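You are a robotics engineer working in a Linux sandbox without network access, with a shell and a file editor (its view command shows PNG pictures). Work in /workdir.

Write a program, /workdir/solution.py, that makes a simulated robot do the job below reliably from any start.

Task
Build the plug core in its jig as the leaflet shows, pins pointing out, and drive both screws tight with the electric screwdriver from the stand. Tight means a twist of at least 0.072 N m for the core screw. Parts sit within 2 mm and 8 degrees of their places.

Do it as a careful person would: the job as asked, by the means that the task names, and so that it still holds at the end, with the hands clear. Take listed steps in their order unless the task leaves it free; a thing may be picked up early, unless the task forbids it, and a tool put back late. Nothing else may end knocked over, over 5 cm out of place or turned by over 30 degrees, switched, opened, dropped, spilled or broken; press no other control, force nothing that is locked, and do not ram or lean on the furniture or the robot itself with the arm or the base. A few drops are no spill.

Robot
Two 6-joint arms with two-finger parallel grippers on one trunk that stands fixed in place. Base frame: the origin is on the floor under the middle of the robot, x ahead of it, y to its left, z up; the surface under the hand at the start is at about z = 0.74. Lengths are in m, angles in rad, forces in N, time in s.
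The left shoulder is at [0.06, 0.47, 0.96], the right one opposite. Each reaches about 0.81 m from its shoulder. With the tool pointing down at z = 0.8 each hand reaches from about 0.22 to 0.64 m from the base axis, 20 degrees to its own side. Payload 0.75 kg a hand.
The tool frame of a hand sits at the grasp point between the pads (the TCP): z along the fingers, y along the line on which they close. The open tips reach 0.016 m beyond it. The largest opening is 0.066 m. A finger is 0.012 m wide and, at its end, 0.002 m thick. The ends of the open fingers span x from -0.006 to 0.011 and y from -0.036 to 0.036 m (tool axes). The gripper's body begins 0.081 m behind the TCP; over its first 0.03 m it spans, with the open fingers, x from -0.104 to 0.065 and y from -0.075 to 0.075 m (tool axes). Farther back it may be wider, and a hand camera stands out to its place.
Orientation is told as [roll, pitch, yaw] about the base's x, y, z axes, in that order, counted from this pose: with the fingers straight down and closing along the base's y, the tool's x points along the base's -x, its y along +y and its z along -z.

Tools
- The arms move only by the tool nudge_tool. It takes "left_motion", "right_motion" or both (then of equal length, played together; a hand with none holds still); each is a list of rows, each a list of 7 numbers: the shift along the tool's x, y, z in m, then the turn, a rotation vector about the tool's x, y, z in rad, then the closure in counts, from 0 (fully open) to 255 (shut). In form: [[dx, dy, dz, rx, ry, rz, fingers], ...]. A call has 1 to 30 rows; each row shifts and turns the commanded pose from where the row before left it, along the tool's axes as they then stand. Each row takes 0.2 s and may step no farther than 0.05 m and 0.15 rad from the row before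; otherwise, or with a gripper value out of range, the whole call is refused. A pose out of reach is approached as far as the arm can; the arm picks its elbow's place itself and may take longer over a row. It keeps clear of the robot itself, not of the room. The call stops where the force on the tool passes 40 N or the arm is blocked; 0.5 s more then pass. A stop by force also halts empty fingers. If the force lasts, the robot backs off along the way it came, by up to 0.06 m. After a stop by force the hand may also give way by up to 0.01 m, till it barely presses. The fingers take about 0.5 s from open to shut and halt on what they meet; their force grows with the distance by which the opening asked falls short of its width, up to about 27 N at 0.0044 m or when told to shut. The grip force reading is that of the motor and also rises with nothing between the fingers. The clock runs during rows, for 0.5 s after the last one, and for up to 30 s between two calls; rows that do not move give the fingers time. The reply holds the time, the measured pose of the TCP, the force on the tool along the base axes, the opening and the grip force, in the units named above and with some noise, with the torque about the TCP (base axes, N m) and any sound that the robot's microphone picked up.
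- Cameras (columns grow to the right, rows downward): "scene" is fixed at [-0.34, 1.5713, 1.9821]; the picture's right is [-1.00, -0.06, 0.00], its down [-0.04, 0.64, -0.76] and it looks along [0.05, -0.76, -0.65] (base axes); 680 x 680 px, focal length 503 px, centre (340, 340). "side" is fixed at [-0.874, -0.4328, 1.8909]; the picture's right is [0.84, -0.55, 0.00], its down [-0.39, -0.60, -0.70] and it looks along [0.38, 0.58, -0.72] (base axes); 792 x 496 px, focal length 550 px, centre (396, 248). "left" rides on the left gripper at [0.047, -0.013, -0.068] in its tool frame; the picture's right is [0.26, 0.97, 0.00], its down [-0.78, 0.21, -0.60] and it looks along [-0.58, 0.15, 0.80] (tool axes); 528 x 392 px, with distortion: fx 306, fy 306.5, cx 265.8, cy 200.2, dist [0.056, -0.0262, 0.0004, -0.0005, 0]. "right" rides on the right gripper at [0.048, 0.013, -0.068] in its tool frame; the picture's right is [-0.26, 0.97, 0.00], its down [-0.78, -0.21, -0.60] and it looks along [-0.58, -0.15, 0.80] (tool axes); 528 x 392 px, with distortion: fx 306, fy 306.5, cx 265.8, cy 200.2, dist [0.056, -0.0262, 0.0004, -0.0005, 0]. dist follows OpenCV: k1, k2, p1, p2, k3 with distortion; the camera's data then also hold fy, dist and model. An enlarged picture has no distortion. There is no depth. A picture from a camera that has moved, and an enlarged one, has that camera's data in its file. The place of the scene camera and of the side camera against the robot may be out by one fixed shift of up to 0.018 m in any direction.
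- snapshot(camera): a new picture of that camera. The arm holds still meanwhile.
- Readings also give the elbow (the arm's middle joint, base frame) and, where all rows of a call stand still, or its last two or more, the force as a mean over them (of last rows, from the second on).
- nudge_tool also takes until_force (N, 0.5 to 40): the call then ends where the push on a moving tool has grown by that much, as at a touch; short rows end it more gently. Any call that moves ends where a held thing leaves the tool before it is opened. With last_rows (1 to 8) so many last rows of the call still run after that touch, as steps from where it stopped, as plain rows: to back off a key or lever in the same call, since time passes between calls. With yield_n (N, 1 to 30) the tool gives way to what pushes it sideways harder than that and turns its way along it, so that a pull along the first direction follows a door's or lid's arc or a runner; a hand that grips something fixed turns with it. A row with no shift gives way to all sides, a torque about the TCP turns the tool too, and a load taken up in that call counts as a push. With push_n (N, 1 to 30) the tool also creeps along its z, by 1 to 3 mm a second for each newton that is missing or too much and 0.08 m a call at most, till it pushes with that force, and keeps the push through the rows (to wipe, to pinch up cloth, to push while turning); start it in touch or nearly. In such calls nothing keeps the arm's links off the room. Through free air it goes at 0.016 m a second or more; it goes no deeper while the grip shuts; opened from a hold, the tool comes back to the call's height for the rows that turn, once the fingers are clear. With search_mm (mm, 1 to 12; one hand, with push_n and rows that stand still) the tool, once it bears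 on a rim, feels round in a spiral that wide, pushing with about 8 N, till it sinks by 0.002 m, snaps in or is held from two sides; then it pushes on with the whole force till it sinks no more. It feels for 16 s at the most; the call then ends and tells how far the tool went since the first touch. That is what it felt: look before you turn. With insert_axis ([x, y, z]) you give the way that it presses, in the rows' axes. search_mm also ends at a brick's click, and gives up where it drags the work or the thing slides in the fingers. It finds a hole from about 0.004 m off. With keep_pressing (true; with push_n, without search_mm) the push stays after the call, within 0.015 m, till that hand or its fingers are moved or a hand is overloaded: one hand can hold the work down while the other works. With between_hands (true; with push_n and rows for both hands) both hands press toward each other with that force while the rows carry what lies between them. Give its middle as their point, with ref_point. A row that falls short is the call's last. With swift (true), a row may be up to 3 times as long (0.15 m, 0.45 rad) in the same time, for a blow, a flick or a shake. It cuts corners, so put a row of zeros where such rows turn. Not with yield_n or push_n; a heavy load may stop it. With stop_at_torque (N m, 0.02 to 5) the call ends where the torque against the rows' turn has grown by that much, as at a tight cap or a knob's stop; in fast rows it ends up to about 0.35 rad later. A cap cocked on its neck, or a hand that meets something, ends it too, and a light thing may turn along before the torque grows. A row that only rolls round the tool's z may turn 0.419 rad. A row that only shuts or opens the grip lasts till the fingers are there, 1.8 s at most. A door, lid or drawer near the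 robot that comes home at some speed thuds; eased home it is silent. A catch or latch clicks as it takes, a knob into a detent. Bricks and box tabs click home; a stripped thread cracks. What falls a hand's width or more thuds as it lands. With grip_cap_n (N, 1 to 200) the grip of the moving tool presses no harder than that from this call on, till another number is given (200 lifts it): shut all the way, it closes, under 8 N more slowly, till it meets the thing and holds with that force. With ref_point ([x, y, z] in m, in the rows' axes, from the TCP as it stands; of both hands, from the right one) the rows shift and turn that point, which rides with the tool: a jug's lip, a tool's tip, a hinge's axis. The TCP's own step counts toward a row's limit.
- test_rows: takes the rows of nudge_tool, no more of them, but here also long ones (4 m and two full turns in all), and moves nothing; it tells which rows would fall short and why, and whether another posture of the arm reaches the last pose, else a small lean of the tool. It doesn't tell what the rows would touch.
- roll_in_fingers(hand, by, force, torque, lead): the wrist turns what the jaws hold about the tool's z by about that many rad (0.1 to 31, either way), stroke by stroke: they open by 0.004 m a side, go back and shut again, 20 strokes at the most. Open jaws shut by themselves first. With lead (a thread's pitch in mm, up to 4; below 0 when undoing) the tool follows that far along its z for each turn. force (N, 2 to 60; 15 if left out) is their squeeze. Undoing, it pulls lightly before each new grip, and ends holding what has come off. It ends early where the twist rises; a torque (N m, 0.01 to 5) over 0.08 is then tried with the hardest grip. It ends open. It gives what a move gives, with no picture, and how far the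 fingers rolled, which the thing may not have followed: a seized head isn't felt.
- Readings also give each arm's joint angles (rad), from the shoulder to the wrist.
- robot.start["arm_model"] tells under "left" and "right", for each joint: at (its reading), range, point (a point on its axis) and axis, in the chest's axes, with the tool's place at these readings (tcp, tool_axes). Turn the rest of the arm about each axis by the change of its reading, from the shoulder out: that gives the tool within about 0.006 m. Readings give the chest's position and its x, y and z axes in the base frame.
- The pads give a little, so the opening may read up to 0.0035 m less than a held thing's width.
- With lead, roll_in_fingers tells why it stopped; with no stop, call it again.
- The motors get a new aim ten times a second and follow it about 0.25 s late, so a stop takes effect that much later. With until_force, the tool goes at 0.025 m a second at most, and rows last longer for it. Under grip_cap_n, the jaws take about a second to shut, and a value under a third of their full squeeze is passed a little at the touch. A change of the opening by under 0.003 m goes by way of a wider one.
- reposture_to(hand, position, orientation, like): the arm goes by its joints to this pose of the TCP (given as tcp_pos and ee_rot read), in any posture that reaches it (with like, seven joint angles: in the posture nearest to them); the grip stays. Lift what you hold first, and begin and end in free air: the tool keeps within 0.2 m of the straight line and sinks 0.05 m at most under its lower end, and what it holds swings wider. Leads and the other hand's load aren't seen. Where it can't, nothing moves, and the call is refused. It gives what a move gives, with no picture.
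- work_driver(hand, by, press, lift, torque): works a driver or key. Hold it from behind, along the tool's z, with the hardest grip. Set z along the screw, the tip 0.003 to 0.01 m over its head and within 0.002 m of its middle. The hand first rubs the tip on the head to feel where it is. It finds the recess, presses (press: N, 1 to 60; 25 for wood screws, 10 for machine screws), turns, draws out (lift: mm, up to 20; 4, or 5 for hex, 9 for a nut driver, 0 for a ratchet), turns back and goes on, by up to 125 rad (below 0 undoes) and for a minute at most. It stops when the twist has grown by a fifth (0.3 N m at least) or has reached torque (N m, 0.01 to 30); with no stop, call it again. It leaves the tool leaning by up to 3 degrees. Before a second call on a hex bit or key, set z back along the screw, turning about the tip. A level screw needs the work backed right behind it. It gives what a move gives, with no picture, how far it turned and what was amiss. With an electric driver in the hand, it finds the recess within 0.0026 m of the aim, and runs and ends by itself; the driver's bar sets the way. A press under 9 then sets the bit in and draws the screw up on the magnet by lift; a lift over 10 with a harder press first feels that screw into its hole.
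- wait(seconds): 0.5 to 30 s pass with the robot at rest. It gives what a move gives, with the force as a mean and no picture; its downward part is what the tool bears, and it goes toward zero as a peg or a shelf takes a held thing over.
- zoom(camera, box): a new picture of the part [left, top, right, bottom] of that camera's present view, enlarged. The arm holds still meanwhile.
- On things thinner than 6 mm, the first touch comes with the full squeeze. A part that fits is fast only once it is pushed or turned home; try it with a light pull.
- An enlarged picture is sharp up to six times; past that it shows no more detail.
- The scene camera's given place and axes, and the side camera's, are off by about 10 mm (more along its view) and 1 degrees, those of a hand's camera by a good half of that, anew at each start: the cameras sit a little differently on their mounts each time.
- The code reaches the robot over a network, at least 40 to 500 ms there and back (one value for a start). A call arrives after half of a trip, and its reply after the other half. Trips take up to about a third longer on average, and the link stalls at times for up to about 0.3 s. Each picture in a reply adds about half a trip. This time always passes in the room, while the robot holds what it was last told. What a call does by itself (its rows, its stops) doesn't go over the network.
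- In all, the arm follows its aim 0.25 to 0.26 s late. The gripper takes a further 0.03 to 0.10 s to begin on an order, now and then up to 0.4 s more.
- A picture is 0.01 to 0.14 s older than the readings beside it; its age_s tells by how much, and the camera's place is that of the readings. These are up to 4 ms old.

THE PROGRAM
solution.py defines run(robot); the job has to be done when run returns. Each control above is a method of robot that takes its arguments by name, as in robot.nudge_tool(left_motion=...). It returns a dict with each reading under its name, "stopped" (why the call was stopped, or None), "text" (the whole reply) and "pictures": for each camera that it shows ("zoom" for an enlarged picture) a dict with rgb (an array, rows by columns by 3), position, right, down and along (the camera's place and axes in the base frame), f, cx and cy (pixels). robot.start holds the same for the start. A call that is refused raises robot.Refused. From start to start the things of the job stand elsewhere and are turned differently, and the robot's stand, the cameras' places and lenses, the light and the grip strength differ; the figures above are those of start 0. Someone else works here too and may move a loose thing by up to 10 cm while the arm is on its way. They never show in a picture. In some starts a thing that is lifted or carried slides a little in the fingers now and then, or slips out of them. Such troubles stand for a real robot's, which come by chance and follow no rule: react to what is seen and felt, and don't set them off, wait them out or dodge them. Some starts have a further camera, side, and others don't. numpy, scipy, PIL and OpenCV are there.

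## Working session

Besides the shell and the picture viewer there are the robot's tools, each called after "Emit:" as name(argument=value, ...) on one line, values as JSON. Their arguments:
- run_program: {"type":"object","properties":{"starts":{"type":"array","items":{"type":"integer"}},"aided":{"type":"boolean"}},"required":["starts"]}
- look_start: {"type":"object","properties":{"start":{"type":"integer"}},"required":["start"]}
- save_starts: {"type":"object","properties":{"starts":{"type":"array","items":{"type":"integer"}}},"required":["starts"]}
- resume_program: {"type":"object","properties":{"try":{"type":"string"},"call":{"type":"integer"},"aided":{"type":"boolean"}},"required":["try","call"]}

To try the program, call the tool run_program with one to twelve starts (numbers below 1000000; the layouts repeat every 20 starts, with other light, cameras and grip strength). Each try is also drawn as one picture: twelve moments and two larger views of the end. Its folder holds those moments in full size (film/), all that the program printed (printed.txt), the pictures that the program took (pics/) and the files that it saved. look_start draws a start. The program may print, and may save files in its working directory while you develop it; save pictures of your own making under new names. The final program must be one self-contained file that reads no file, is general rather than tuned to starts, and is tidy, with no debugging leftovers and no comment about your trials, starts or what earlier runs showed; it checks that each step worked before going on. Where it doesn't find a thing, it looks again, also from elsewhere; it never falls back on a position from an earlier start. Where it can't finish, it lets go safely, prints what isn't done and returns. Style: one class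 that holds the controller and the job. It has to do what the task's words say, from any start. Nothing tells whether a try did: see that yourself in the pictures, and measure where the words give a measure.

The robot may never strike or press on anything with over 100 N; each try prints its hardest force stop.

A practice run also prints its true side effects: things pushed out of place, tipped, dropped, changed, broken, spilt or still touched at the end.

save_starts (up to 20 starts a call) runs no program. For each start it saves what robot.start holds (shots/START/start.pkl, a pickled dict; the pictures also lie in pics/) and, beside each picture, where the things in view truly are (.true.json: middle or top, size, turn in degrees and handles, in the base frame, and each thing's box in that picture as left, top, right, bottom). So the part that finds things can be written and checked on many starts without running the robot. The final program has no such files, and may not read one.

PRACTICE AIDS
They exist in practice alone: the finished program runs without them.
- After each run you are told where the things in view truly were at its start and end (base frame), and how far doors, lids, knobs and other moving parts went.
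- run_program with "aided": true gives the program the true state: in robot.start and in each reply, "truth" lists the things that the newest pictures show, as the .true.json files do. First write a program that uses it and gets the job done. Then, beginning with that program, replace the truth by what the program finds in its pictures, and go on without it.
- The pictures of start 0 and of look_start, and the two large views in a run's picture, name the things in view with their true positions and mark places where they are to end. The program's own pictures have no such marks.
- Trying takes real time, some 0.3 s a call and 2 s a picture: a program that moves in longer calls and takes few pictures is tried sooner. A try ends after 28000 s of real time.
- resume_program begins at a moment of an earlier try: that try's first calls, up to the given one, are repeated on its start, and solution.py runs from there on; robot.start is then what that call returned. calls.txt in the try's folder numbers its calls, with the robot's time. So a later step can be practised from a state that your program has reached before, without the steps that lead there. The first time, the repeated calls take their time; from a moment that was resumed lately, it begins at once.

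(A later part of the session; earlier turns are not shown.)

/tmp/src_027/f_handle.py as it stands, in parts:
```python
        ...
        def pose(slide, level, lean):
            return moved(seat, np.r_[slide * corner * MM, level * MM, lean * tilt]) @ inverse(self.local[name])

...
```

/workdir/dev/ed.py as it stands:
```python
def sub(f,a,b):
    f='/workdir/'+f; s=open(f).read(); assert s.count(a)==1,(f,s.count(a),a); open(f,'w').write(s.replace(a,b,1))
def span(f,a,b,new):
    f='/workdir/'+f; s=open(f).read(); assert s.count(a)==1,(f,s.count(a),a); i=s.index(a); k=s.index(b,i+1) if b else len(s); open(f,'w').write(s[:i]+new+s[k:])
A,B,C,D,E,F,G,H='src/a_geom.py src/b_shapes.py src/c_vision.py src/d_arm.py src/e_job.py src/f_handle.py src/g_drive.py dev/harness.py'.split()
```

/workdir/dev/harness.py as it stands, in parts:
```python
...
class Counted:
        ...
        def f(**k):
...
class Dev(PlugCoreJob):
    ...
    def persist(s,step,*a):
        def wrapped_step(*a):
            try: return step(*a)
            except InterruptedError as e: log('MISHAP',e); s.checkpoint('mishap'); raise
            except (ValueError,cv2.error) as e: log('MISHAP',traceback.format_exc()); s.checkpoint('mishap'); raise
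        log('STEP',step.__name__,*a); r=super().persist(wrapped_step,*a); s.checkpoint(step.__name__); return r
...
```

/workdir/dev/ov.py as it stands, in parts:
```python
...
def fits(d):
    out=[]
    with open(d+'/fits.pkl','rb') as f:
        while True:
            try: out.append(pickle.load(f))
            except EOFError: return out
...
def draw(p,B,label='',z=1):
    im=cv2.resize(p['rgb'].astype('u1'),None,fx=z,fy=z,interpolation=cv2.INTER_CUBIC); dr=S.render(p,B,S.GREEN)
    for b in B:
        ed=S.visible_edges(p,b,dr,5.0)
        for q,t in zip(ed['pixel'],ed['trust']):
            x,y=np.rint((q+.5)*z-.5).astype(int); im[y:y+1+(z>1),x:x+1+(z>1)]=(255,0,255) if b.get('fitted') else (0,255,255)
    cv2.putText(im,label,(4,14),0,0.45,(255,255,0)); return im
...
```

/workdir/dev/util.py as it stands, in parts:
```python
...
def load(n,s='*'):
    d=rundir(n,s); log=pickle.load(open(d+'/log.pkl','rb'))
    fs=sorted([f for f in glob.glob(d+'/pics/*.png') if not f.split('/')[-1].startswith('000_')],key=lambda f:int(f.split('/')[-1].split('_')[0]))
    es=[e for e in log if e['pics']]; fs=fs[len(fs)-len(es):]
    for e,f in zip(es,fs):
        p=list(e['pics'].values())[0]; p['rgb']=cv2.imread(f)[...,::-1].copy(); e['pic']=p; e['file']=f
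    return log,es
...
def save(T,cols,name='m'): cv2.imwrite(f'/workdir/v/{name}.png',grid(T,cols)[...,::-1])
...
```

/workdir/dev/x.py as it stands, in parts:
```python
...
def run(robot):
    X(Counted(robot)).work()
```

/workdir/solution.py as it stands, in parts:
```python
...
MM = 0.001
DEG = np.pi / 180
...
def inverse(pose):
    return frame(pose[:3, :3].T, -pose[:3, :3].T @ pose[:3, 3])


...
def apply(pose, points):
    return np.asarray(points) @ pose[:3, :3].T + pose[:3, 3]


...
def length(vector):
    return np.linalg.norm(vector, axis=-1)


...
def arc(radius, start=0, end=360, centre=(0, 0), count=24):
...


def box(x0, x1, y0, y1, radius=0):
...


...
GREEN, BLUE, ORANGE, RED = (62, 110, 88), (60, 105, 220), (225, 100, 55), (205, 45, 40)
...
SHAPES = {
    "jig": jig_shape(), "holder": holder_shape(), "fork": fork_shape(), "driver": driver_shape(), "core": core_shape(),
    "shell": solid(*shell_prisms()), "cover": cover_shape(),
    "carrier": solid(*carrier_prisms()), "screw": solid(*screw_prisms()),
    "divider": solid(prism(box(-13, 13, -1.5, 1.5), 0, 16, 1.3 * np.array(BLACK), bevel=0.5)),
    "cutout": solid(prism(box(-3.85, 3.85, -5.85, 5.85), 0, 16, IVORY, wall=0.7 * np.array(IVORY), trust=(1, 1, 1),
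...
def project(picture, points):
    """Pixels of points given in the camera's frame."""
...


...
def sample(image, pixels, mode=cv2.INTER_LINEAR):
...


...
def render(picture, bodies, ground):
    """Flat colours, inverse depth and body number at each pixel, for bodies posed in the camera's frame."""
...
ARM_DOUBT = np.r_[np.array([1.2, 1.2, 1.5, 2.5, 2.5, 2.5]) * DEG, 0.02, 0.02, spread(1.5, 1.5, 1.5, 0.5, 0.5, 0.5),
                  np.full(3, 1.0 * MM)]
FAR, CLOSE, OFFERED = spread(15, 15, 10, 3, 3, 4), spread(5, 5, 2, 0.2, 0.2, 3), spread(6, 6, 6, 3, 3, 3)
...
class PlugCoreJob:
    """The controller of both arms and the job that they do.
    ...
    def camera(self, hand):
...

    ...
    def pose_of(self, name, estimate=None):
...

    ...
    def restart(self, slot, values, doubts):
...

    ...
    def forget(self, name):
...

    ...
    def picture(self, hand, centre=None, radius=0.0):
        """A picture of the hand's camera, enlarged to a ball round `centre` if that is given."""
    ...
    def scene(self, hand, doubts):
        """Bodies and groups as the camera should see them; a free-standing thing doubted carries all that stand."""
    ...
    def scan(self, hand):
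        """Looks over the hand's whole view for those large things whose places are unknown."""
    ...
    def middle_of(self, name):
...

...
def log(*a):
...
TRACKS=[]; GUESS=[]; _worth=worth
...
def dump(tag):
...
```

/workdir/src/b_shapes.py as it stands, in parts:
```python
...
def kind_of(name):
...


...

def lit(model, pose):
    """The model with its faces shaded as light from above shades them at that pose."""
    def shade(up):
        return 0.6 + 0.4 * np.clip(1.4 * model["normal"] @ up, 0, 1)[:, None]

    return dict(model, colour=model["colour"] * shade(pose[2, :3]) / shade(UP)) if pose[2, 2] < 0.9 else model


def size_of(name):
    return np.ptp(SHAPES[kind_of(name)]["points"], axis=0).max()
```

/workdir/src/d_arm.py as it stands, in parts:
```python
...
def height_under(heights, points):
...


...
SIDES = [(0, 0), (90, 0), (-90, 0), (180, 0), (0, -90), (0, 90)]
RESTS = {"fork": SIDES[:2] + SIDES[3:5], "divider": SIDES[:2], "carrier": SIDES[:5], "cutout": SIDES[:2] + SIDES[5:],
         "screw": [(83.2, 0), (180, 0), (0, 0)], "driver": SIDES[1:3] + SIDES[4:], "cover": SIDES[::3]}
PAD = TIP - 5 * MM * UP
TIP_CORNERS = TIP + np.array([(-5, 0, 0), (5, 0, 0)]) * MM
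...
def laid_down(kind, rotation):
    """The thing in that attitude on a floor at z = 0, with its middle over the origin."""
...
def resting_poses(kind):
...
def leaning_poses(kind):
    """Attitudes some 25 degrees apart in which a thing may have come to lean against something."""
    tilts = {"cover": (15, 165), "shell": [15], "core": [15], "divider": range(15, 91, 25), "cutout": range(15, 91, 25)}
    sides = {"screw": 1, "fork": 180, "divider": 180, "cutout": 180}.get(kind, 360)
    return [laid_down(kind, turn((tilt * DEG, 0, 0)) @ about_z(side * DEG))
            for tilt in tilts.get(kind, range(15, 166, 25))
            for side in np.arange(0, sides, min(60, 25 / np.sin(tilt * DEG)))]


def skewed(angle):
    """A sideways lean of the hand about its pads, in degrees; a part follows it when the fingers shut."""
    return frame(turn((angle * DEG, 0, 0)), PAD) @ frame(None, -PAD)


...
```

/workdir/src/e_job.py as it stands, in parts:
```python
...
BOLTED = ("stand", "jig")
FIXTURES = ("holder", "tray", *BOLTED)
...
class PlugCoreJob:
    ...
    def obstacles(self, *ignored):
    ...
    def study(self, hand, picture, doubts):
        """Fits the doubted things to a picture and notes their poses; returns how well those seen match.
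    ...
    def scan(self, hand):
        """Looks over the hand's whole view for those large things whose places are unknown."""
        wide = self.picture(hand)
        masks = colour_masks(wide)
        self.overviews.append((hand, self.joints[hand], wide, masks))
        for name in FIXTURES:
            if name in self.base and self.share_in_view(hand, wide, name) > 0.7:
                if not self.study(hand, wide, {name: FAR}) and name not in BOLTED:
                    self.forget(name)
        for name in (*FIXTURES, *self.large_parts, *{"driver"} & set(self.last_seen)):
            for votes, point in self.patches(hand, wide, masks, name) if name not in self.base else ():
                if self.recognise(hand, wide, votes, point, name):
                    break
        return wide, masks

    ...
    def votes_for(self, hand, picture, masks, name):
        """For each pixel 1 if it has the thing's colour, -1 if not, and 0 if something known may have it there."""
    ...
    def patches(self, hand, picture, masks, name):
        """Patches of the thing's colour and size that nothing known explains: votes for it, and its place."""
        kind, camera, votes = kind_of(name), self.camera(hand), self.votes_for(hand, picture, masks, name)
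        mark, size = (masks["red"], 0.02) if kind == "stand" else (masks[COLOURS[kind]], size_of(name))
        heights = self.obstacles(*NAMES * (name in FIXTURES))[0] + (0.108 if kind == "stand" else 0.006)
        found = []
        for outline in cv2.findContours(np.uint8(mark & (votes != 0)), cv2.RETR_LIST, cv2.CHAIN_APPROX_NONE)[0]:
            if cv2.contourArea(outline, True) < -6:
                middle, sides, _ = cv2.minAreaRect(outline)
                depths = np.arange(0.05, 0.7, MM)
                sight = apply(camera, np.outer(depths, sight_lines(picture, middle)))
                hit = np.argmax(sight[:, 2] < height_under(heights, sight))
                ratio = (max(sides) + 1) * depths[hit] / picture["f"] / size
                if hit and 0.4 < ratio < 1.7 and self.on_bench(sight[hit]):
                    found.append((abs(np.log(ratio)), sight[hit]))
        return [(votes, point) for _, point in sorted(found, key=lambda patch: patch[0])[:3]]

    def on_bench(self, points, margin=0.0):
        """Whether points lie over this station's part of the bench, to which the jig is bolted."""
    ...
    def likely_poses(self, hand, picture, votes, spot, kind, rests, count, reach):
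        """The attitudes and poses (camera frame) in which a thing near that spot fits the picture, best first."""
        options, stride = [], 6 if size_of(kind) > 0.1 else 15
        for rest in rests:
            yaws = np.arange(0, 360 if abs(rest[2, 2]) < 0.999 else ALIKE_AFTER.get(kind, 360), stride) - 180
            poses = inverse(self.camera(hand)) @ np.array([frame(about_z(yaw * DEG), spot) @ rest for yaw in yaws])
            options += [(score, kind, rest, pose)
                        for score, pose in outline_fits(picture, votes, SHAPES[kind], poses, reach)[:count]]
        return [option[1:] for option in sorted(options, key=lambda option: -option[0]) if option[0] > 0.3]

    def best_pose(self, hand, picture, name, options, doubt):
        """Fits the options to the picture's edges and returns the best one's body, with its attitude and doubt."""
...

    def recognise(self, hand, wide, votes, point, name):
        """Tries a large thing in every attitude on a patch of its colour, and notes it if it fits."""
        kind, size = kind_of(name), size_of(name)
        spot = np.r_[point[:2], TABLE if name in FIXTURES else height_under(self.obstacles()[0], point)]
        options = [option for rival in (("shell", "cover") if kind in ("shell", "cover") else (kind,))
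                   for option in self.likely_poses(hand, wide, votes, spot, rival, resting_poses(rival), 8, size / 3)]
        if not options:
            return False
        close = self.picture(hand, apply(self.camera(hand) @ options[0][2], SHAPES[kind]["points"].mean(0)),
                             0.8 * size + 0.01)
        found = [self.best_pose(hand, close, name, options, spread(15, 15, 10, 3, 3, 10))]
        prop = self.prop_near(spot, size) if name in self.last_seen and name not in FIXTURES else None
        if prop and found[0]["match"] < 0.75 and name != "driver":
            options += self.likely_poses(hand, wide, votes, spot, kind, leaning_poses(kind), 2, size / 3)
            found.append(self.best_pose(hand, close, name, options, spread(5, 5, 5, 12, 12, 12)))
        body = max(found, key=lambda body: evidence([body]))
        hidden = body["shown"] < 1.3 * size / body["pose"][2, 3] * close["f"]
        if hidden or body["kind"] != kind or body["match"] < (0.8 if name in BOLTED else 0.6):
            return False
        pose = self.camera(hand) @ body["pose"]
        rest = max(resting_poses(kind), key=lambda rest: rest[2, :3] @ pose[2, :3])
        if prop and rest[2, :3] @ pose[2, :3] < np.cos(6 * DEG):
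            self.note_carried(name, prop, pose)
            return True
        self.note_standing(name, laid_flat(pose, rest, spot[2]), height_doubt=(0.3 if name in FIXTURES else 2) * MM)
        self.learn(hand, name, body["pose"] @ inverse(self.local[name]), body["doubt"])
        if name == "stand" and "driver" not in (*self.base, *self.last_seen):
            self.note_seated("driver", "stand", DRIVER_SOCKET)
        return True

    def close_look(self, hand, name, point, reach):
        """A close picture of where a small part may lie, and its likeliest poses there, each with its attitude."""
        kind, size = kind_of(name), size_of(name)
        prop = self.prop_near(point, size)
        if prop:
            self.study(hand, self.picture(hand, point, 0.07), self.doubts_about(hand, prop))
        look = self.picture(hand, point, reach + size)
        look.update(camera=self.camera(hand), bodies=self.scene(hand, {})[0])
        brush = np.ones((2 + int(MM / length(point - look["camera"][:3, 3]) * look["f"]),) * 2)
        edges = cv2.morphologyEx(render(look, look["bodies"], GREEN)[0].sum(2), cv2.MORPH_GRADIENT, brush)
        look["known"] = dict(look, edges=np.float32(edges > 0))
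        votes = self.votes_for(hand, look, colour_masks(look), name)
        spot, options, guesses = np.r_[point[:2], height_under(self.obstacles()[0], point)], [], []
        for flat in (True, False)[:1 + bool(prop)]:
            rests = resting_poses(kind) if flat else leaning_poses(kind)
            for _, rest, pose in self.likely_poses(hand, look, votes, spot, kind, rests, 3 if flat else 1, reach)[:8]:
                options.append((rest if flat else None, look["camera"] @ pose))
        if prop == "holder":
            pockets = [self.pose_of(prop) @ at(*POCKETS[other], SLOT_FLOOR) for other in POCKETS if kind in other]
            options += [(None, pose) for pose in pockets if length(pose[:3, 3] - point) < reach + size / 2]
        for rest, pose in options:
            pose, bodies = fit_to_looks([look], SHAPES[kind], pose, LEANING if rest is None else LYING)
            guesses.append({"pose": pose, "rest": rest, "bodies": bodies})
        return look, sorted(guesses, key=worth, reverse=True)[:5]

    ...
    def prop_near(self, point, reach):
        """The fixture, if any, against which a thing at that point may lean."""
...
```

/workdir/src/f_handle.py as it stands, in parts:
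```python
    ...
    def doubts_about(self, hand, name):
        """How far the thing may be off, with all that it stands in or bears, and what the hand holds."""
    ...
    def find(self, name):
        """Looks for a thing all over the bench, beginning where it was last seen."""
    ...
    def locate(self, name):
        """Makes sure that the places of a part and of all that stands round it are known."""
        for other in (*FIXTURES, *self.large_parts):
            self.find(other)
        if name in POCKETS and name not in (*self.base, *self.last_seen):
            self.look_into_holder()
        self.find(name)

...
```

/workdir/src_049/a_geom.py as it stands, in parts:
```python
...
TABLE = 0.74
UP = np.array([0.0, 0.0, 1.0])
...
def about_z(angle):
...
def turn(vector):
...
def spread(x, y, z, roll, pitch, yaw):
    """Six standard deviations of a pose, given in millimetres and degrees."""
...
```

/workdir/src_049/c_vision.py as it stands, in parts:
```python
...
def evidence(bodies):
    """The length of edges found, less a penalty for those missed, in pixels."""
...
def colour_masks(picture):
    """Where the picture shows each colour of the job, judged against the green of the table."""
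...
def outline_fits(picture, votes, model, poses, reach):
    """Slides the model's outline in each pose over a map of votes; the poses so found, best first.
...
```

```bash
cd /workdir; for s in 222 233; do echo == $s; grep -E "DROP|MISHAP|recognise . (shell|cover)|PLAN|MAKESH|pinch|TRUTH|SITS|PUT" runs/050_start$s/log.txt | awk -F'[][]' '$2>60' | sed -E "s/TRUTH.*(\('e shell[^)]*\)).*(\('e cover[^)]*\)).*/T \1 \2/" | grep -v -E "False +[0-9.]*s|TRUTH" | cut -c1-150 | head -44; done
```

```text
== 222
[76]   pinch shell 50 49.1
[81] DROP shell [459.95 176.34 800.62]
[83] MISHAP dropped shell
[83] T ('e shell', 453, 174, 766, -149.0, 0) ('e cover', 460, 173, 752, -59.0, 0)
[92]   recognise l shell [455.66 172.88] True shell 0.92/2469 (-3.3 -0.1 13.4 | -0.3 -0.9 -14.3) 1.1s
[95]   recognise l shell [452.79 171.99] True shell 0.94/2434 (-1.9 -0.3 9.3 | -0.9 -1.6 -13.6) 1.1s
[98]   recognise l cover [485.33   5.91] False cover 0.59/367 (0.8 -12.6 -1.4 | -0.9 3.1 4.1) 4.4s
[146]   recognise r cover [ 552.64 -216.8 ] True cover 0.71/663 (1.9 -0.7 0.9 | -1.5 23.8 2.4) 4.6s
[146] PLAN shell left lean 36 (np.int64(50), 0) at (458.7 173.7 753.6 | 0.0 0.0 -148.8) None 0.2s
[172]   pinch shell 50 48.9
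[177] DROP shell [477.24 117.95 811.33]
[179] MISHAP dropped shell
[179] T ('e shell', 466, 121, 758, -154.0, 21) ('e cover', 459, 175, 752, -60.0, 0)
[195]   recognise l shell [463.68 118.7 ] True shell 0.93/2141 (2.3 -4.5 5.8 | -19.2 -6.5 10.3) 1.2s
[195] PLAN shell left lean 43 (np.int64(50), 0) at (471.5 119.4 749.7 | 20.1 0.6 -154.2) tray 0.1s
[210]   pinch shell 50 55.7
[210] MISHAP the fingers missed the shell
[210] T ('e shell', 468, 125, 757, -153.0, 19) ('e cover', 453, 182, 752, -67.0, 0)
[218]   recognise l shell [471.38 121.66] True shell 0.85/2329 (-1.8 -0.9 2.5 | -15.9 -10.4 -3.6) 1.2s
[218] PLAN shell left lean 42 (np.int64(50), 0) at (475.3 123.5 749.9 | 18.9 1.4 -153.6) tray 0.1s
[235]   pinch shell 50 56.2
[235] MISHAP the fingers missed the shell
[235] T ('e shell', 455, 141, 750, -149.0, 0) ('e cover', 451, 185, 752, -68.0, 0)
[244]   recognise l shell [450.25 164.34] True shell 0.83/2000 (1.0 -3.8 -7.8 | 1.2 -1.0 -14.4) 1.3s
[244] PLAN shell left lean -30 (np.int64(50), 0) at (460.7 140.6 742.9 | 0.0 0.0 -149.5) None 0.1s
[263]   pinch shell 50 48.7
[269] MISHAP stopped in row 3 (left hand): the held thing left the tool; the commanded pose is now the measured one
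[269] T ('e shell', 456, 138, 750, -145.0, 0) ('e cover', 449, 188, 752, -69.0, 0)
[285]   recognise l shell [452.36 160.74] True shell 0.86/2132 (0.8 -6.4 10.5 | 0.1 -0.1 -9.9) 1.5s
[285] PLAN shell left lean -36 (np.int64(50), 0) at (462.3 139.2 743.3 | 0.0 0.0 -144.7) None 0.1s
[306]   pinch shell 50 48.7
[406]  SITS shell True
[406] T ('e shell', 520, -15, 758, -90.0, 0) ('e cover', 446, 199, 752, -69.0, 0)
[406] MAKESHIFT cover
[406] PLAN cover right lean 36 (np.int64(57), 0) at (528.6 -210.3 810.0 | -37.3 -8.4 -101.3) stand 0.4s
[413] T ('e shell', 520, -15, 758, -90.0, 0) ('e cover', 446, 199, 752, -69.0, 0)
== 233
[77]   pinch shell 50 48.9
[82] DROP shell [392.34 212.6  794.67]
[84] MISHAP dropped shell
[84] T ('e shell', 389, 208, 762, -67.0, 26) ('e cover', 374, 173, 752, -113.0, 0)
[98]   recognise l cover [386.91 192.66] True cover 0.63/763 (-6.3 -9.0 -8.0 | -7.5 -11.7 6.5) 4.3s
[102]   recognise l shell [397.86 215.54] True shell 0.94/1797 (1.1 -5.6 7.7 | -24.2 7.8 -10.8) 1.7s
[102] PLAN shell left lean 33 (np.int64(50), 0) at (392.7 211.2 753.6 | -17.7 -19.0 -67.0) tray 0.1s
[119]   pinch shell 50 48.8
[124] DROP shell [414.92 162.79 809.21]
[126] MISHAP dropped shell
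[126] T ('e shell', 396, 159, 759, -142.0, 156) ('e cover', 358, 176, 752, -111.0, 0)
[133]   recognise l cover [465.72  69.91] False cover 0.37/476 (6.8 -23.8 -10.8 | 3.7 1.6 -1.5) 4.3s
[141]   recognise l cover [380.15 168.63] False cover 0.55/931 (6.0 -8.8 17.6 | 2.5 11.1 -6.9) 5.4s
[147]   recognise l cover [378.24 164.02] False cover 0.50/1663 (2.2 7.5 12.8 | 1.0 -0.4 -6.7) 4.0s
[156]   recognise l cover [379.13 167.55] True cover 0.77/784 (-1.0 4.0 1.7 | 4.9 -15.8 37.2) 4.8s
[217]   recognise r shell [ 534.61 -240.75] True shell 0.78/448 (2.2 5.7 -2.5 | 25.7 0.1 -16.0) 3.2s
[217] MAKESHIFT shell
[217] MISHAP no hand can get at the shell
[217] T ('e shell', 396, 159, 759, -142.0, 156) ('e cover', 358, 176, 752, -111.0, 0)
[228]   recognise r cover [ 581.05 -187.31] False cover 0.41/451 (1.6 3.8 -0.6 | 16.4 12.8 -5.9) 3.7s
[242]   recognise r cover [ 556.25 -234.4 ] False cover 0.46/984 (-0.5 -10.4 -6.9 | -1.8 -0.9 1.2) 4.2s
[262]   recognise l cover [400.71 165.57] False cover 0.49/927 (-5.9 3.9 11.6 | 25.2 10.0 20.4) 3.4s
[273]   recognise l cover [378.88 167.08] True cover 0.72/925 (-3.4 1.6 6.5 | 0.1 1.0 8.2) 3.6s
[284] MISHAP the shell is nowhere to be seen
[284] T ('e shell', 396, 159, 759, -142.0, 156) ('e cover', 358, 176, 752, -111.0, 0)
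[320]   recognise l cover [ 549.6  -128.11] False cover 0.39/543 (1.9 5.1 -0.9 | -6.6 -2.8 -21.5) 3.4s
[324]   recognise l cover [397.35 146.26] False cover 0.59/415 (3.7 -0.7 -0.8 | 5.8 -12.4 -4.2) 3.0s
[337]   recognise l cover [470.64  78.17] False cover 0.45/457 (-3.2 -4.8 3.3 | 48.5 5.2 -2.2) 4.0s
[338]   recognise l cover [380.54 165.06] False cover 0.49/841 (9.7 5.5 -1.8 | 21.9 23.1 -20.9) 3.7s
[342]   recognise l cover [382.99 167.13] True cover 0.72/859 (-0.6 3.1 -5.4 | 7.9 -15.3 36.0) 4.2s
[352] MISHAP the shell is nowhere to be seen
[352] T ('e shell', 396, 159, 759, -142.0, 156) ('e cover', 358, 176, 752, -111.0, 0)
[363]   recognise r cover [ 582.38 -188.35] False cover 0.53/250 (-0.4 -9.9 4.8 | 4.9 20.5 -17.1) 2.3s
[368]   recognise r cover [ 516.24 -211.16] False cover 0.32/498 (-3.7 3.4 -6.7 | 2.5 1.3 -7.9) 4.6s
[376]   recognise r cover [455.32  18.53] False cover 0.51/596 (6.4 -5.8 3.0 | 15.4 -7.3 8.3) 4.5s
[385]   recognise l cover [435.45  50.2 ] False cover 0.56/745 (13.3 -2.5 -6.5 | -5.4 -2.8 -15.1) 3.7s
[394] T ('e shell', 396, 159, 759, -142.0, 156) ('e cover', 358, 176, 752, -111.0, 0)
```

```bash
cd /workdir; ./lg 50_222 306 406 150 "CHECK|TRUTH|approach|stir|travel" | sed -E 's/jig [^)]*\)//' | grep -E "FEEL|held|study" | head -24; python dev/ov.py 50_233 141 147 156 262 273 217
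```

```text
[312]study l  shell 0.78/1649 (-1.0 -0.1 0.2|-0.3 1.7 0.0)
[312]held True (-0.1 -1.0 39.5|-1.2 1.1 0.4)
[317]study l  shell 0.78/1771 (-0.1 -0.1 0.1|-0.1 -0.0 -0.1)
[317]held True (-0.2 0.2 15.4|-1.3 1.1 0.0)
[317]FEEL shell [1. 1.]
[338]study l  shell 0.78/1619 (0.0 0.1 0.1|-0.1 1.8 0.2)
[338]held True (-0.9 -1.1 30.4|-1.4 1.9 0.0)
[341]study l  shell 0.75/1755 (0.0 0.0 0.1|-0.0 0.0 -0.1)
[341]held True (-0.5 -0.2 16.0|1.4 -1.9 0.3)
[341]FEEL shell [-1. -1.]
[359]study l  shell 0.78/1639 (0.0 -0.1 0.1|-0.1 -1.8 -0.1)
[359]held True (-2.3 -1.0 27.8|1.1 -0.9 0.1)
[363]study l  shell 0.80/1756 (-0.0 -0.0 0.1|0.2 -0.2 -0.0)
[363]held True (-1.0 -0.0 14.9|-1.3 0.3 0.0)
[363]FEEL shell [0.3 1. ]
[387]study l  shell 0.75/1769 (0.2 0.0 0.0|-0.1 -6.8 -0.5)
[387]held True (-0.4 0.6 31.6|4.3 -5.1 0.2)
[390]study l  shell 0.79/2008 (0.0 0.0 -0.1|-0.1 -0.1 0.0)
[390]held True (-2.2 -0.7 16.1|-0.3 1.4 0.1)
[390]FEEL shell [1.  0.3]
[406]study l  shell 0.89/2329 (-0.1 0.4 0.3|0.1 0.1 -0.4)
```

View /workdir/v/m.png

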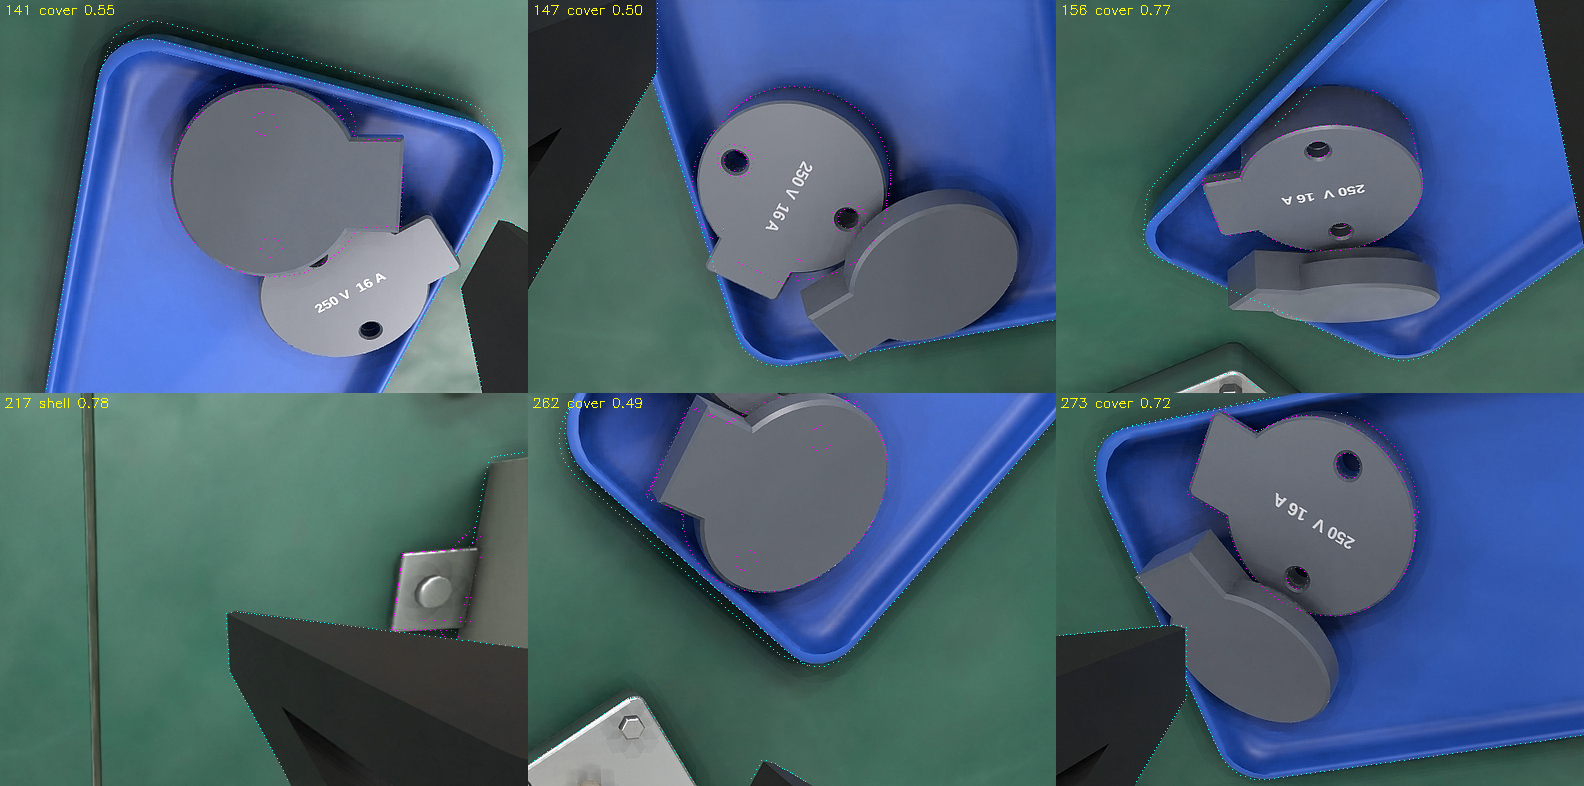

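```bash
cd /workdir; ls runs/050_start233/pics | sed -n '60,70p'; cat runs/050_start233/pics/$(ls runs/050_start233/pics | grep "zoom.json" | sed -n 40p) | head -c 700; echo; sed -n 138,150p runs/050_start233/calls.txt | cut -c1-150; cat dev/util.py | head -30; ./lg 50_222 317 338 150 "CHECK|TRUTH|study"
```

```text
062_zoom.png
063_zoom.json
063_zoom.png
066_zoom.json
066_zoom.png
073_zoom.json
073_zoom.png
079_zoom.json
079_zoom.png
083_zoom.json
083_zoom.png
{"position": [0.4383, 0.2364, 0.8676], "right": [-0.7976, -0.404, 0.4478], "down": [-0.4061, 0.9087, 0.0964], "along": [-0.4458, -0.105, -0.889], "f": 546.8, "cx": 304.1, "cy": 252.7, "age_s": 0.02}
138 283.0 s nudge_tool
139 283.2 s zoom
140 284.2 s zoom
141 289.4 s zoom
142 301.5 s nudge_tool
143 305.2 s nudge_tool
144 305.4 s zoom
145 306.1 s zoom
146 309.5 s zoom
147 312.9 s zoom
148 322.6 s nudge_tool
149 322.8 s zoom
150 328.6 s nudge_tool
import pickle,glob,cv2,numpy as np,json
from scipy.spatial.transform import Rotation as Ro
np.set_printoptions(precision=3,suppress=True,linewidth=200)
def rundir(n,s='*'): return glob.glob(f'/workdir/runs/{n:03d}_start{s}')[0]
def load(n,s='*'):
    d=rundir(n,s); log=pickle.load(open(d+'/log.pkl','rb'))
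    fs=sorted([f for f in glob.glob(d+'/pics/*.png') if not f.split('/')[-1].startswith('000_')],key=lambda f:int(f.split('/')[-1].split('_')[0]))
    es=[e for e in log if e['pics']]; fs=fs[len(fs)-len(es):]
    for e,f in zip(es,fs):
        p=list(e['pics'].values())[0]; p['rgb']=cv2.imread(f)[...,::-1].copy(); e['pic']=p; e['file']=f
    return log,es
def proj(p,P):
    d=P-p['position']; x=d@p['right'];y=d@p['down'];z=d@p['along']
    x=x/z;y=y/z
    if 'dist' in p:
        k1,k2,p1,p2,k3=p['dist'];r2=x*x+y*y;k=1+k1*r2+k2*r2*r2
        x,y=x*k+2*p1*x*y+p2*(r2+2*x*x),y*k+p1*(r2+2*y*y)+2*p2*x*y
    return (x*p['f']+p['cx']).astype('f'),(y*p.get('fy',p['f'])+p['cy']).astype('f')
def grid(T,cols):
    H=max(t.shape[0] for t in T);W=max(t.shape[1] for t in T)
    T=[np.pad(t,((0,H-t.shape[0]),(0,W-t.shape[1]),(0,0))) for t in T]
    while len(T)%cols: T.append(T[0]*0)
    return np.vstack([np.hstack(T[i:i+cols]) for i in range(0,len(T),cols)])
def save(T,cols,name='m'): cv2.imwrite(f'/workdir/v/{name}.png',grid(T,cols)[...,::-1])
def rect(p,T,xr,yr,s,tick=10):
    X,Y=np.meshgrid(np.arange(xr[0],xr[1],1/s),np.arange(yr[1],yr[0],-1/s))
    P=np.stack([X,Y,0*X],-1)/1000@T[:3,:3].T+T[:3,3]
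    im=cv2.remap(p['rgb'],*proj(p,P),cv2.INTER_CUBIC)
    for x in range(-200,201,tick):
        for y in range(-200,201,tick):
[317]held True (-0.2 0.2 15.4|-1.3 1.1 0.0)
[317]FEEL shell [1. 1.]
[321]approach 4 (0.6 -1.8 2.3|-0.3 -0.3 -0.1)
[324]lower 3 (0.2 0.6 -0.1|0.3 -0.0 0.1) [0.1 0.1 0.2] (-1.5 -2.2 7.0|-1.5 1.2 -0.1)
[326]lower 2 (0.1 0.1 -0.5|0.6 0.3 -0.1) [-0.4  0.8  0.2] (-0.8 -1.0 6.3|-1.2 0.9 0.1)
[328]lower 2 (0.8 0.4 -0.6|0.6 0.8 0.0) [-1.7  1.4  0.8] (0.7 -0.6 5.3|-0.7 0.9 -0.0)
[330]lower 2 (-0.1 0.0 -4.3|0.8 0.7 -0.1) [-3.7  3.8  5.5] (0.7 -0.5 5.3|-0.8 0.7 0.1)
[331]stir (0.6 -0.7 5.4|-1.7 1.4 0.2) [-4.1  2.2  1.6] 0.0
[332]stir (1.0 -0.3 5.1|-1.6 1.7 -0.3) [-6.1  6.1  5.4] -0.6
[333]stir (0.9 -0.1 5.1|-0.3 0.3 -0.2) [-2.4  3.5  4.7] 0.0
[333]lower 0 (0.0 0.0 -5.1|-0.3 -0.3 0.2) [-2.4  3.5  4.7] (0.9 -0.1 5.1|-0.3 0.3 -0.2)
[335]stir (-0.6 -0.4 10.7|-0.3 0.7 -0.5) [ 2.6 -2.9 -2.1] -0.0
[337]travel l [-0.77  1.1   0.95 -0.16  0.47  0.17] (1.0 -0.0 4.6|-0.4 -0.4 0.2)
[338]held True (-0.9 -1.1 30.4|-1.4 1.9 0.0)
```

```bash
cd /workdir; cat > dev/rep.py <<'E'
"""replay of scans after a large part was lost"""
import sys,re,os,time; sys.path[:0]=['/workdir','/workdir/dev']
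from ov import *
from solution import *
import solution as S
def shot(d,n):
    j=json.load(open(f'{d}/pics/{n:03d}_zoom.json')); j['n']=n; return j
def full(d,j): return dict(j,rgb=cv2.imread(f"{d}/pics/{j['n']:03d}_zoom.png")[...,::-1].copy())
class Fake:
    def __init__(s,d,wide,same,lens): s.d,s.wide,s.same=d,wide,same; s.start={'pictures':lens}
    def zoom(s,camera,box):
        w=s.wide; k=528/(box[2]-box[0]); f,cx,cy=w['f']*k,(w['cx']-box[0])*k,(w['cy']-box[1])*k; im=np.zeros((392,528,3),'u1')
        for j in sorted(s.same,key=lambda j:j['f']):
            q=f/j['f']; M=np.array([[q,0,cx-.5-q*(j['cx']-.5)],[0,q,cy-.5-q*(j['cy']-.5)]])
            cv2.warpAffine(full(s.d,j)['rgb'],M,(528,392),im,cv2.INTER_CUBIC,cv2.BORDER_TRANSPARENT)
        return {'pictures':{'zoom':dict(w,rgb=im,f=f,cx=cx,cy=cy)}}
def cases(which=('shell','cover')):
    for d in sorted(glob.glob('/workdir/runs/0[3-9]*_start*')):
        if not os.path.exists(d+'/log.txt'): continue
        L=open(d+'/log.txt').read().split('\n'); held=None; st=None; seen=set(); cnt=0
        for l in L:
            m=re.match(r'\[(\d+)\] +(\S+) (.*)',l)
            if not m: continue
            n=int(m[1])
            if m[2]=='pinch': held=m[3].split()[0]; st=None
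            if m[2]=='MISHAP' and held in which and st is None: st=n; cnt=0
            if m[2]=='recognise' and st and m[3].split()[1] in which:
                w=next((k for k in range(n,n-14,-1) if os.path.exists(f'{d}/pics/{k:03d}_zoom.json') and shot(d,k)['f']<340),None)
                if w and w not in seen and cnt<14: seen.add(w); cnt+=1; yield d,st,w,{'l':'left','r':'right'}[m[3][0]],held
def job(d,st,w,hand):
    j=PlugCoreJob.__new__(PlugCoreJob); D=pickle.load(open(f'{d}/state{st}.pkl','rb')); j.__dict__.update(D); W=shot(d,w); same=[W]
    while os.path.exists(f'{d}/pics/{same[-1]["n"]+1:03d}_zoom.json'): same.append(shot(d,same[-1]['n']+1))
    j.robot=Fake(d,W,same,D['lens']); j.overviews=[]; j.large_parts=('shell','cover'); j.done=set(j.done)
    j.restart(j.slots[hand][14:],0,ARM_DOUBT[14:]); return j
if __name__=='__main__':
  T=[]; tally={}; part=int(sys.argv[1]); cv2.setNumThreads(1)
  for i,(d,st,w,hand,held) in enumerate(cases()):
    if (i%2!=part if len(sys.argv)<3 else f"{d.split('start')[1]}_{w}" not in sys.argv): continue
    j=job(d,st,w,hand); names=('shell','cover') if held=='shell' else ('cover',)
    for n in names:
        if n in j.base: j.forget(n)
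    t=time.process_time(); wide,_=j.scan(hand); TRACKS.clear(); t=time.process_time()-t
    for n in names:
        q=next((q for q in j.truth if q['name']=='core '+n),None)
        if not q: continue
        c=np.array(q['centre']); pc=apply(inverse(j.camera(hand)),c); px=project(wide,pc)
        ring=project(wide,apply(inverse(j.camera(hand)),c+np.c_[arc(25),np.zeros(24)]*MM)); own=render(wide,j.scene(hand,{})[0][:1],GREEN)[2]
        vis=np.mean((sample(own,ring,0)<0)&np.all((ring>0)&(ring<(528,392)),1))>.7 and length(pc)<.33
        if n in j.base:
            P=j.pose_of(n); pts=SHAPES[n]['points']; e=length(apply(P,(pts.max(0)+pts.min(0))/2)-c)*1000; tl=np.arccos(np.clip(P[2,2],-1,1))/DEG; dy=(np.arctan2(P[1,0],P[0,0])/DEG-q['yaw']+180)%360-180
            r='ok' if e<14 and abs(tl-(q.get('tilt') or 0))<12 and abs(dy)<15 else 'WRONG'; x='e%.0f tilt %.0f dy %.0f'%(e,tl,dy)
        else: r='miss' if vis else 'unseen'; x=''
        tally[r]=tally.get(r,0)+1
        if r in('WRONG','miss') or len(sys.argv)>2:
            print(d[14:17],f"{d.split('start')[1]}_{w}",n,r,'true tilt',q.get('tilt'),x,'%.0fs'%t)
            p=j.picture(hand,j.middle_of(n) if n in j.base else c,.06); T.append(cv2.resize(draw(p,j.scene(hand,{n:FAR} if n in j.base else {})[0],f"{d.split('start')[1]}_{w} {n} {r}"),None,fx=.7,fy=.7,interpolation=cv2.INTER_AREA))
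  print(tally); pickle.dump(T,open(f'/tmp/T{part}.pkl','wb'))
E
cat > dev/rep <<'E'
cd /workdir; export OMP_NUM_THREADS=1 OPENBLAS_NUM_THREADS=1; python dev/rep.py 0 >/tmp/o0 2>&1 & python dev/rep.py 1 >/tmp/o1 2>&1; wait; sort /tmp/o0 /tmp/o1
python -c "
import sys; sys.path[:0]=['dev']
from util import *
T=sum((pickle.load(open(f'/tmp/T{k}.pkl','rb')) for k in (0,1)),[]); save(T[:16],4)"
E
time bash dev/rep
```

```text
050 222_124 shell WRONG true tilt 0 e153 tilt 0 dy 2 11s
050 222_127 shell WRONG true tilt 0 e179 tilt 0 dy 3 3s
050 222_141 cover miss true tilt 0  12s
050 222_146 cover miss true tilt 0  8s
050 222_230 shell WRONG true tilt 0 e25 tilt 20 dy -5 2s
050 222_280 cover miss true tilt 0  1s
050 222_280 shell miss true tilt 0  1s
050 233_126 cover WRONG true tilt 0 e21 tilt 0 dy -2 9s
050 233_126 shell miss true tilt 156  9s
050 233_136 cover miss true tilt 0  12s
050 233_159 cover miss true tilt 0  3s
050 233_159 shell miss true tilt 156  3s
050 233_181 shell miss true tilt 156  1s
050 233_207 cover miss true tilt 0  1s
050 233_207 shell miss true tilt 156  1s
{'unseen': 17, 'ok': 1, 'WRONG': 3, 'miss': 6}
{'unseen': 21, 'ok': 1, 'WRONG': 1, 'miss': 5}
real	1m13.979s
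user	2m0.921s
sys	0m0.964s
```

```bash
cd /workdir; ls runs/049_start214/pics | wc -l; ls runs/049_start214/pics | tail -3; ls runs/050_start222/pics | wc -l; df -h /workdir | tail -1; python - <<'E'
import sys; sys.path[:0]=['dev']
from rep import *
d='/workdir/runs/050_start222'
print([(n,round(shot(d,n)['f'])) for n in range(83,130) if os.path.exists(f'{d}/pics/{n:03d}_zoom.json')])
E
sed -n 84,130p runs/050_start222/calls.txt | awk '$4=="zoom"{printf $1" "}'
```

```text
490
990_zoom.png
993_zoom.json
993_zoom.png
204
/dev/vda        252G  8.4G   73G  11% /
[(83, 555), (112, 313), (113, 696), (116, 313), (117, 702), (119, 313), (120, 1013), (124, 313), (127, 313), (129, 313)]
91 92 94 95 97 98 101 103 105 107 109 111 113 115 117 119 121 126 128 
```

```bash
cd /workdir; python - <<'E'
s=open('dev/rep.py').read()
s=s.replace('''def shot(d,n):
    j=json.load(open(f'{d}/pics/{n:03d}_zoom.json'))''','''import functools
@functools.cache
def files(d):
    ns=[int(l.split()[0]) for l in open(d+'/calls.txt') if l.split()[-1]=='zoom']; fs=sorted(glob.glob(d+'/pics/*_zoom.json'),key=lambda f:int(f.split('/')[-1].split('_')[0]))
    return dict(zip(ns,fs)) if len(ns)==len(fs) else {}
def shot(d,n):
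    j=json.load(open(files(d)[n]))''')
s=s.replace('''f"{d}/pics/{j['n']:03d}_zoom.png"''','''files(d)[j['n']][:-4]+'png\'''')
s=s.replace("os.path.exists(f'{d}/pics/{k:03d}_zoom.json')","k in files(d)").replace('''os.path.exists(f'{d}/pics/{same[-1]["n"]+1:03d}_zoom.json')''','same[-1]["n"]+1 in files(d)')
open('dev/rep.py','w').write(s)
E
time bash dev/rep
```

```text
                       ^^^^^^^
    q=next((q for q in j.truth if q['name']=='core '+n),None)
  File "/workdir/dev/rep.py", line 49, in <module>
042 111_107 cover miss true tilt 0  1s
049 206_469 cover miss true tilt 15  3s
049 214_1287 cover WRONG true tilt 177 e8 tilt 180 dy 118 1s
050 222_186 cover miss true tilt 0  1s
050 222_186 shell miss true tilt 21  1s
050 222_192 shell miss true tilt 21  2s
050 222_277 cover miss true tilt 0  6s
050 222_277 shell miss true tilt 0  6s
050 233_131 cover miss true tilt 0  3s
050 233_131 shell miss true tilt 156  3s
AttributeError: 'PlugCoreJob' object has no attribute 'truth'
Traceback (most recent call last):
{'ok': 16, 'unseen': 31, 'miss': 9, 'WRONG': 1}
real	1m32.458s
user	1m34.869s
sys	0m0.838s
```

```bash
cd /workdir/dev; python - <<'E'
from ed import *
span(E,'    def recognise(','        pose = self.camera(hand) @ body["pose"]','''    def recognise(self, hand, wide, votes, point, name):
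        """Tries a large thing on a patch of its colour, in any attitude if it has been lost; notes it if it fits."""
        def options_in(picture, attitudes, count, reach):
            return [option for rival in (("shell", "cover") if kind in ("shell", "cover") else (kind,)) for option in
                    self.likely_poses(hand, picture, votes, spot, rival, attitudes(rival), count, reach)[:32]]

        kind, size, lost = kind_of(name), size_of(name), name in self.last_seen and name not in FIXTURES
        spot = np.r_[point[:2], TABLE if name in FIXTURES else height_under(self.obstacles()[0], point)]
        options = options_in(wide, lambda rival: resting_poses(rival)[:None if lost else 1], 8, size / 3)
        if not options:
            return False
        close = self.picture(hand, apply(self.camera(hand) @ options[0][2], SHAPES[kind]["points"].mean(0)),
                             0.8 * size + 0.01)
        found = [self.best_pose(hand, close, name, options, spread(15, 15, 10, 3, 3, 10))]
        prop = self.prop_near(spot, size) if lost else None
        if prop and found[0]["match"] < 0.85 and name != "driver":
            votes = self.votes_for(hand, close, colour_masks(close), name)
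            options = options_in(self.marked(hand, close, point), leaning_poses, 1, size / 2)
            found += [self.best_pose(hand, close, name, options, spread(5, 5, 8, 12, 12, 12))] if options else []
        body = max(found, key=lambda body: evidence([body]))
        extent = size / body["pose"][2, 3] * close["f"]
        vague = body["shown"] < 1.3 * extent or lost and evidence([body]) < 0.75 * extent
        if vague or body["kind"] != kind or body["match"] < (0.8 if name in BOLTED else 0.6):
            return False
''')
span(E,'    def close_look(','        votes = self.votes_for(hand, look','''    def marked(self, hand, picture, point):
        """A picture of the surroundings of a point, with its camera, the known things and where their edges run."""
        look = dict(picture, camera=self.camera(hand), bodies=self.scene(hand, {})[0])
        brush = np.ones((2 + int(MM / length(point - look["camera"][:3, 3]) * look["f"]),) * 2)
        edges = cv2.morphologyEx(render(look, look["bodies"], GREEN)[0].sum(2), cv2.MORPH_GRADIENT, brush)
        return dict(look, known=dict(look, edges=np.float32(edges > 0)))

    def close_look(self, hand, name, point, reach):
        """A close picture of where a small part may lie, and its likeliest poses there, each with its attitude."""
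        kind, size = kind_of(name), size_of(name)
        prop = self.prop_near(point, size)
        if prop:
            self.study(hand, self.picture(hand, point, 0.07), self.doubts_about(hand, prop))
        look = self.marked(hand, self.picture(hand, point, reach + size), point)
''')
sub(E,'''                if hit and 0.4 < ratio < 1.7 and self.on_bench(sight[hit]):''','''                low = kind == "stand" or height_under(heights, sight[hit]) < TABLE + 0.07
                if hit and low and 0.4 < ratio < 1.7 and self.on_bench(sight[hit]):''')
sub(D,'"cover": SIDES[::3]}','\n         "shell": SIDES[::3], "cover": SIDES[::3]}')
sub(D,'SIDES[4:], \n','SIDES[4:],\n')
span(D,'    tilts = {"cover"','def skewed(','''    tilts = (20, 160) if size_of(kind) > 0.04 else range(15, 91 if kind in ("divider", "cutout") else 166, 25)
    sides = {"screw": 1, "fork": 180, "divider": 180, "cutout": 180}.get(kind, 360)
    return [laid_down(kind, turn((tilt * DEG, 0, 0)) @ about_z(side * DEG)) for tilt in tilts
            for side in np.arange(0, sides, min(60, 25 / np.sin(tilt * DEG)))]


''')
span(B,'def lit(','def size_of','''def lit(model, pose):
    """The model as it shows at that pose: shaded by the light from above, its lower edges distinct if they are up."""
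    def shade(up):
        return 0.6 + 0.4 * np.clip(1.4 * model["normal"] @ up, 0, 1)[:, None]

    if pose[2, 2] >= 0.9:
        return model
    return dict(model, colour=model["colour"] * shade(pose[2, :3]) / shade(UP),
                trust=np.maximum(model["trust"], -0.85 * pose[2, 2]))


''')
sub(E,'''for score, pose in outline_fits(picture, votes, SHAPES[kind], poses, reach)[:count]]''','''for score, pose in outline_fits(picture, votes, lit(SHAPES[kind], rest), poses, reach)[:count]]''') if False else None
sub(F,'''        for other in (*FIXTURES, *self.large_parts):
            self.find(other)''','''        for other in FIXTURES:
            self.find(other)''')
sub(F,'"""Makes sure that the places of a part and of all that stands round it are known."""','"""Makes sure that the places of a part and of the fixtures round it are known."""')
sub(G,'''        for name in FIXTURES:
            self.persist(self.find, name)''','''        for name in (*FIXTURES, *self.large_parts):
            self.persist(self.find, name)''')
E
cd ..; ./mk full; sed -i "s/    j=job(d,st,w,hand); names/    j=job(d,st,w,hand)\n    if not getattr(j,'truth',None): continue\n    names/" dev/rep.py; awk 'length>120{print FILENAME": "FNR}' src/*.py; time bash dev/rep
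```

```text
042 111_107 cover miss true tilt 0  1s
042 117_739 cover WRONG true tilt 180 e8 tilt 180 dy -180 1s
049 206_453 cover miss true tilt 15  6s
049 206_469 cover miss true tilt 15  0s
049 214_1287 cover WRONG true tilt 177 e10 tilt 180 dy 118 1s
050 222_107 cover miss true tilt 0  1s
050 222_184 cover miss true tilt 0  2s
050 222_184 shell miss true tilt 21  2s
050 222_186 cover miss true tilt 0  1s
050 222_186 shell miss true tilt 21  1s
050 222_189 cover miss true tilt 0  0s
050 222_192 shell miss true tilt 21  3s
050 222_277 cover miss true tilt 0  11s
050 222_277 shell miss true tilt 0  11s
050 222_280 cover miss true tilt 0  3s
050 233_101 shell miss true tilt 26  9s
050 233_131 cover miss true tilt 0  10s
050 233_131 shell WRONG true tilt 156 e39 tilt 155 dy 27 10s
050 233_93 cover WRONG true tilt 0 e9 tilt 171 dy -0 9s
{'ok': 16, 'unseen': 31, 'miss': 8, 'WRONG': 2}
{'ok': 16, 'unseen': 33, 'WRONG': 2, 'miss': 7}
real	2m19.718s
user	4m32.913s
sys	0m1.466s
```

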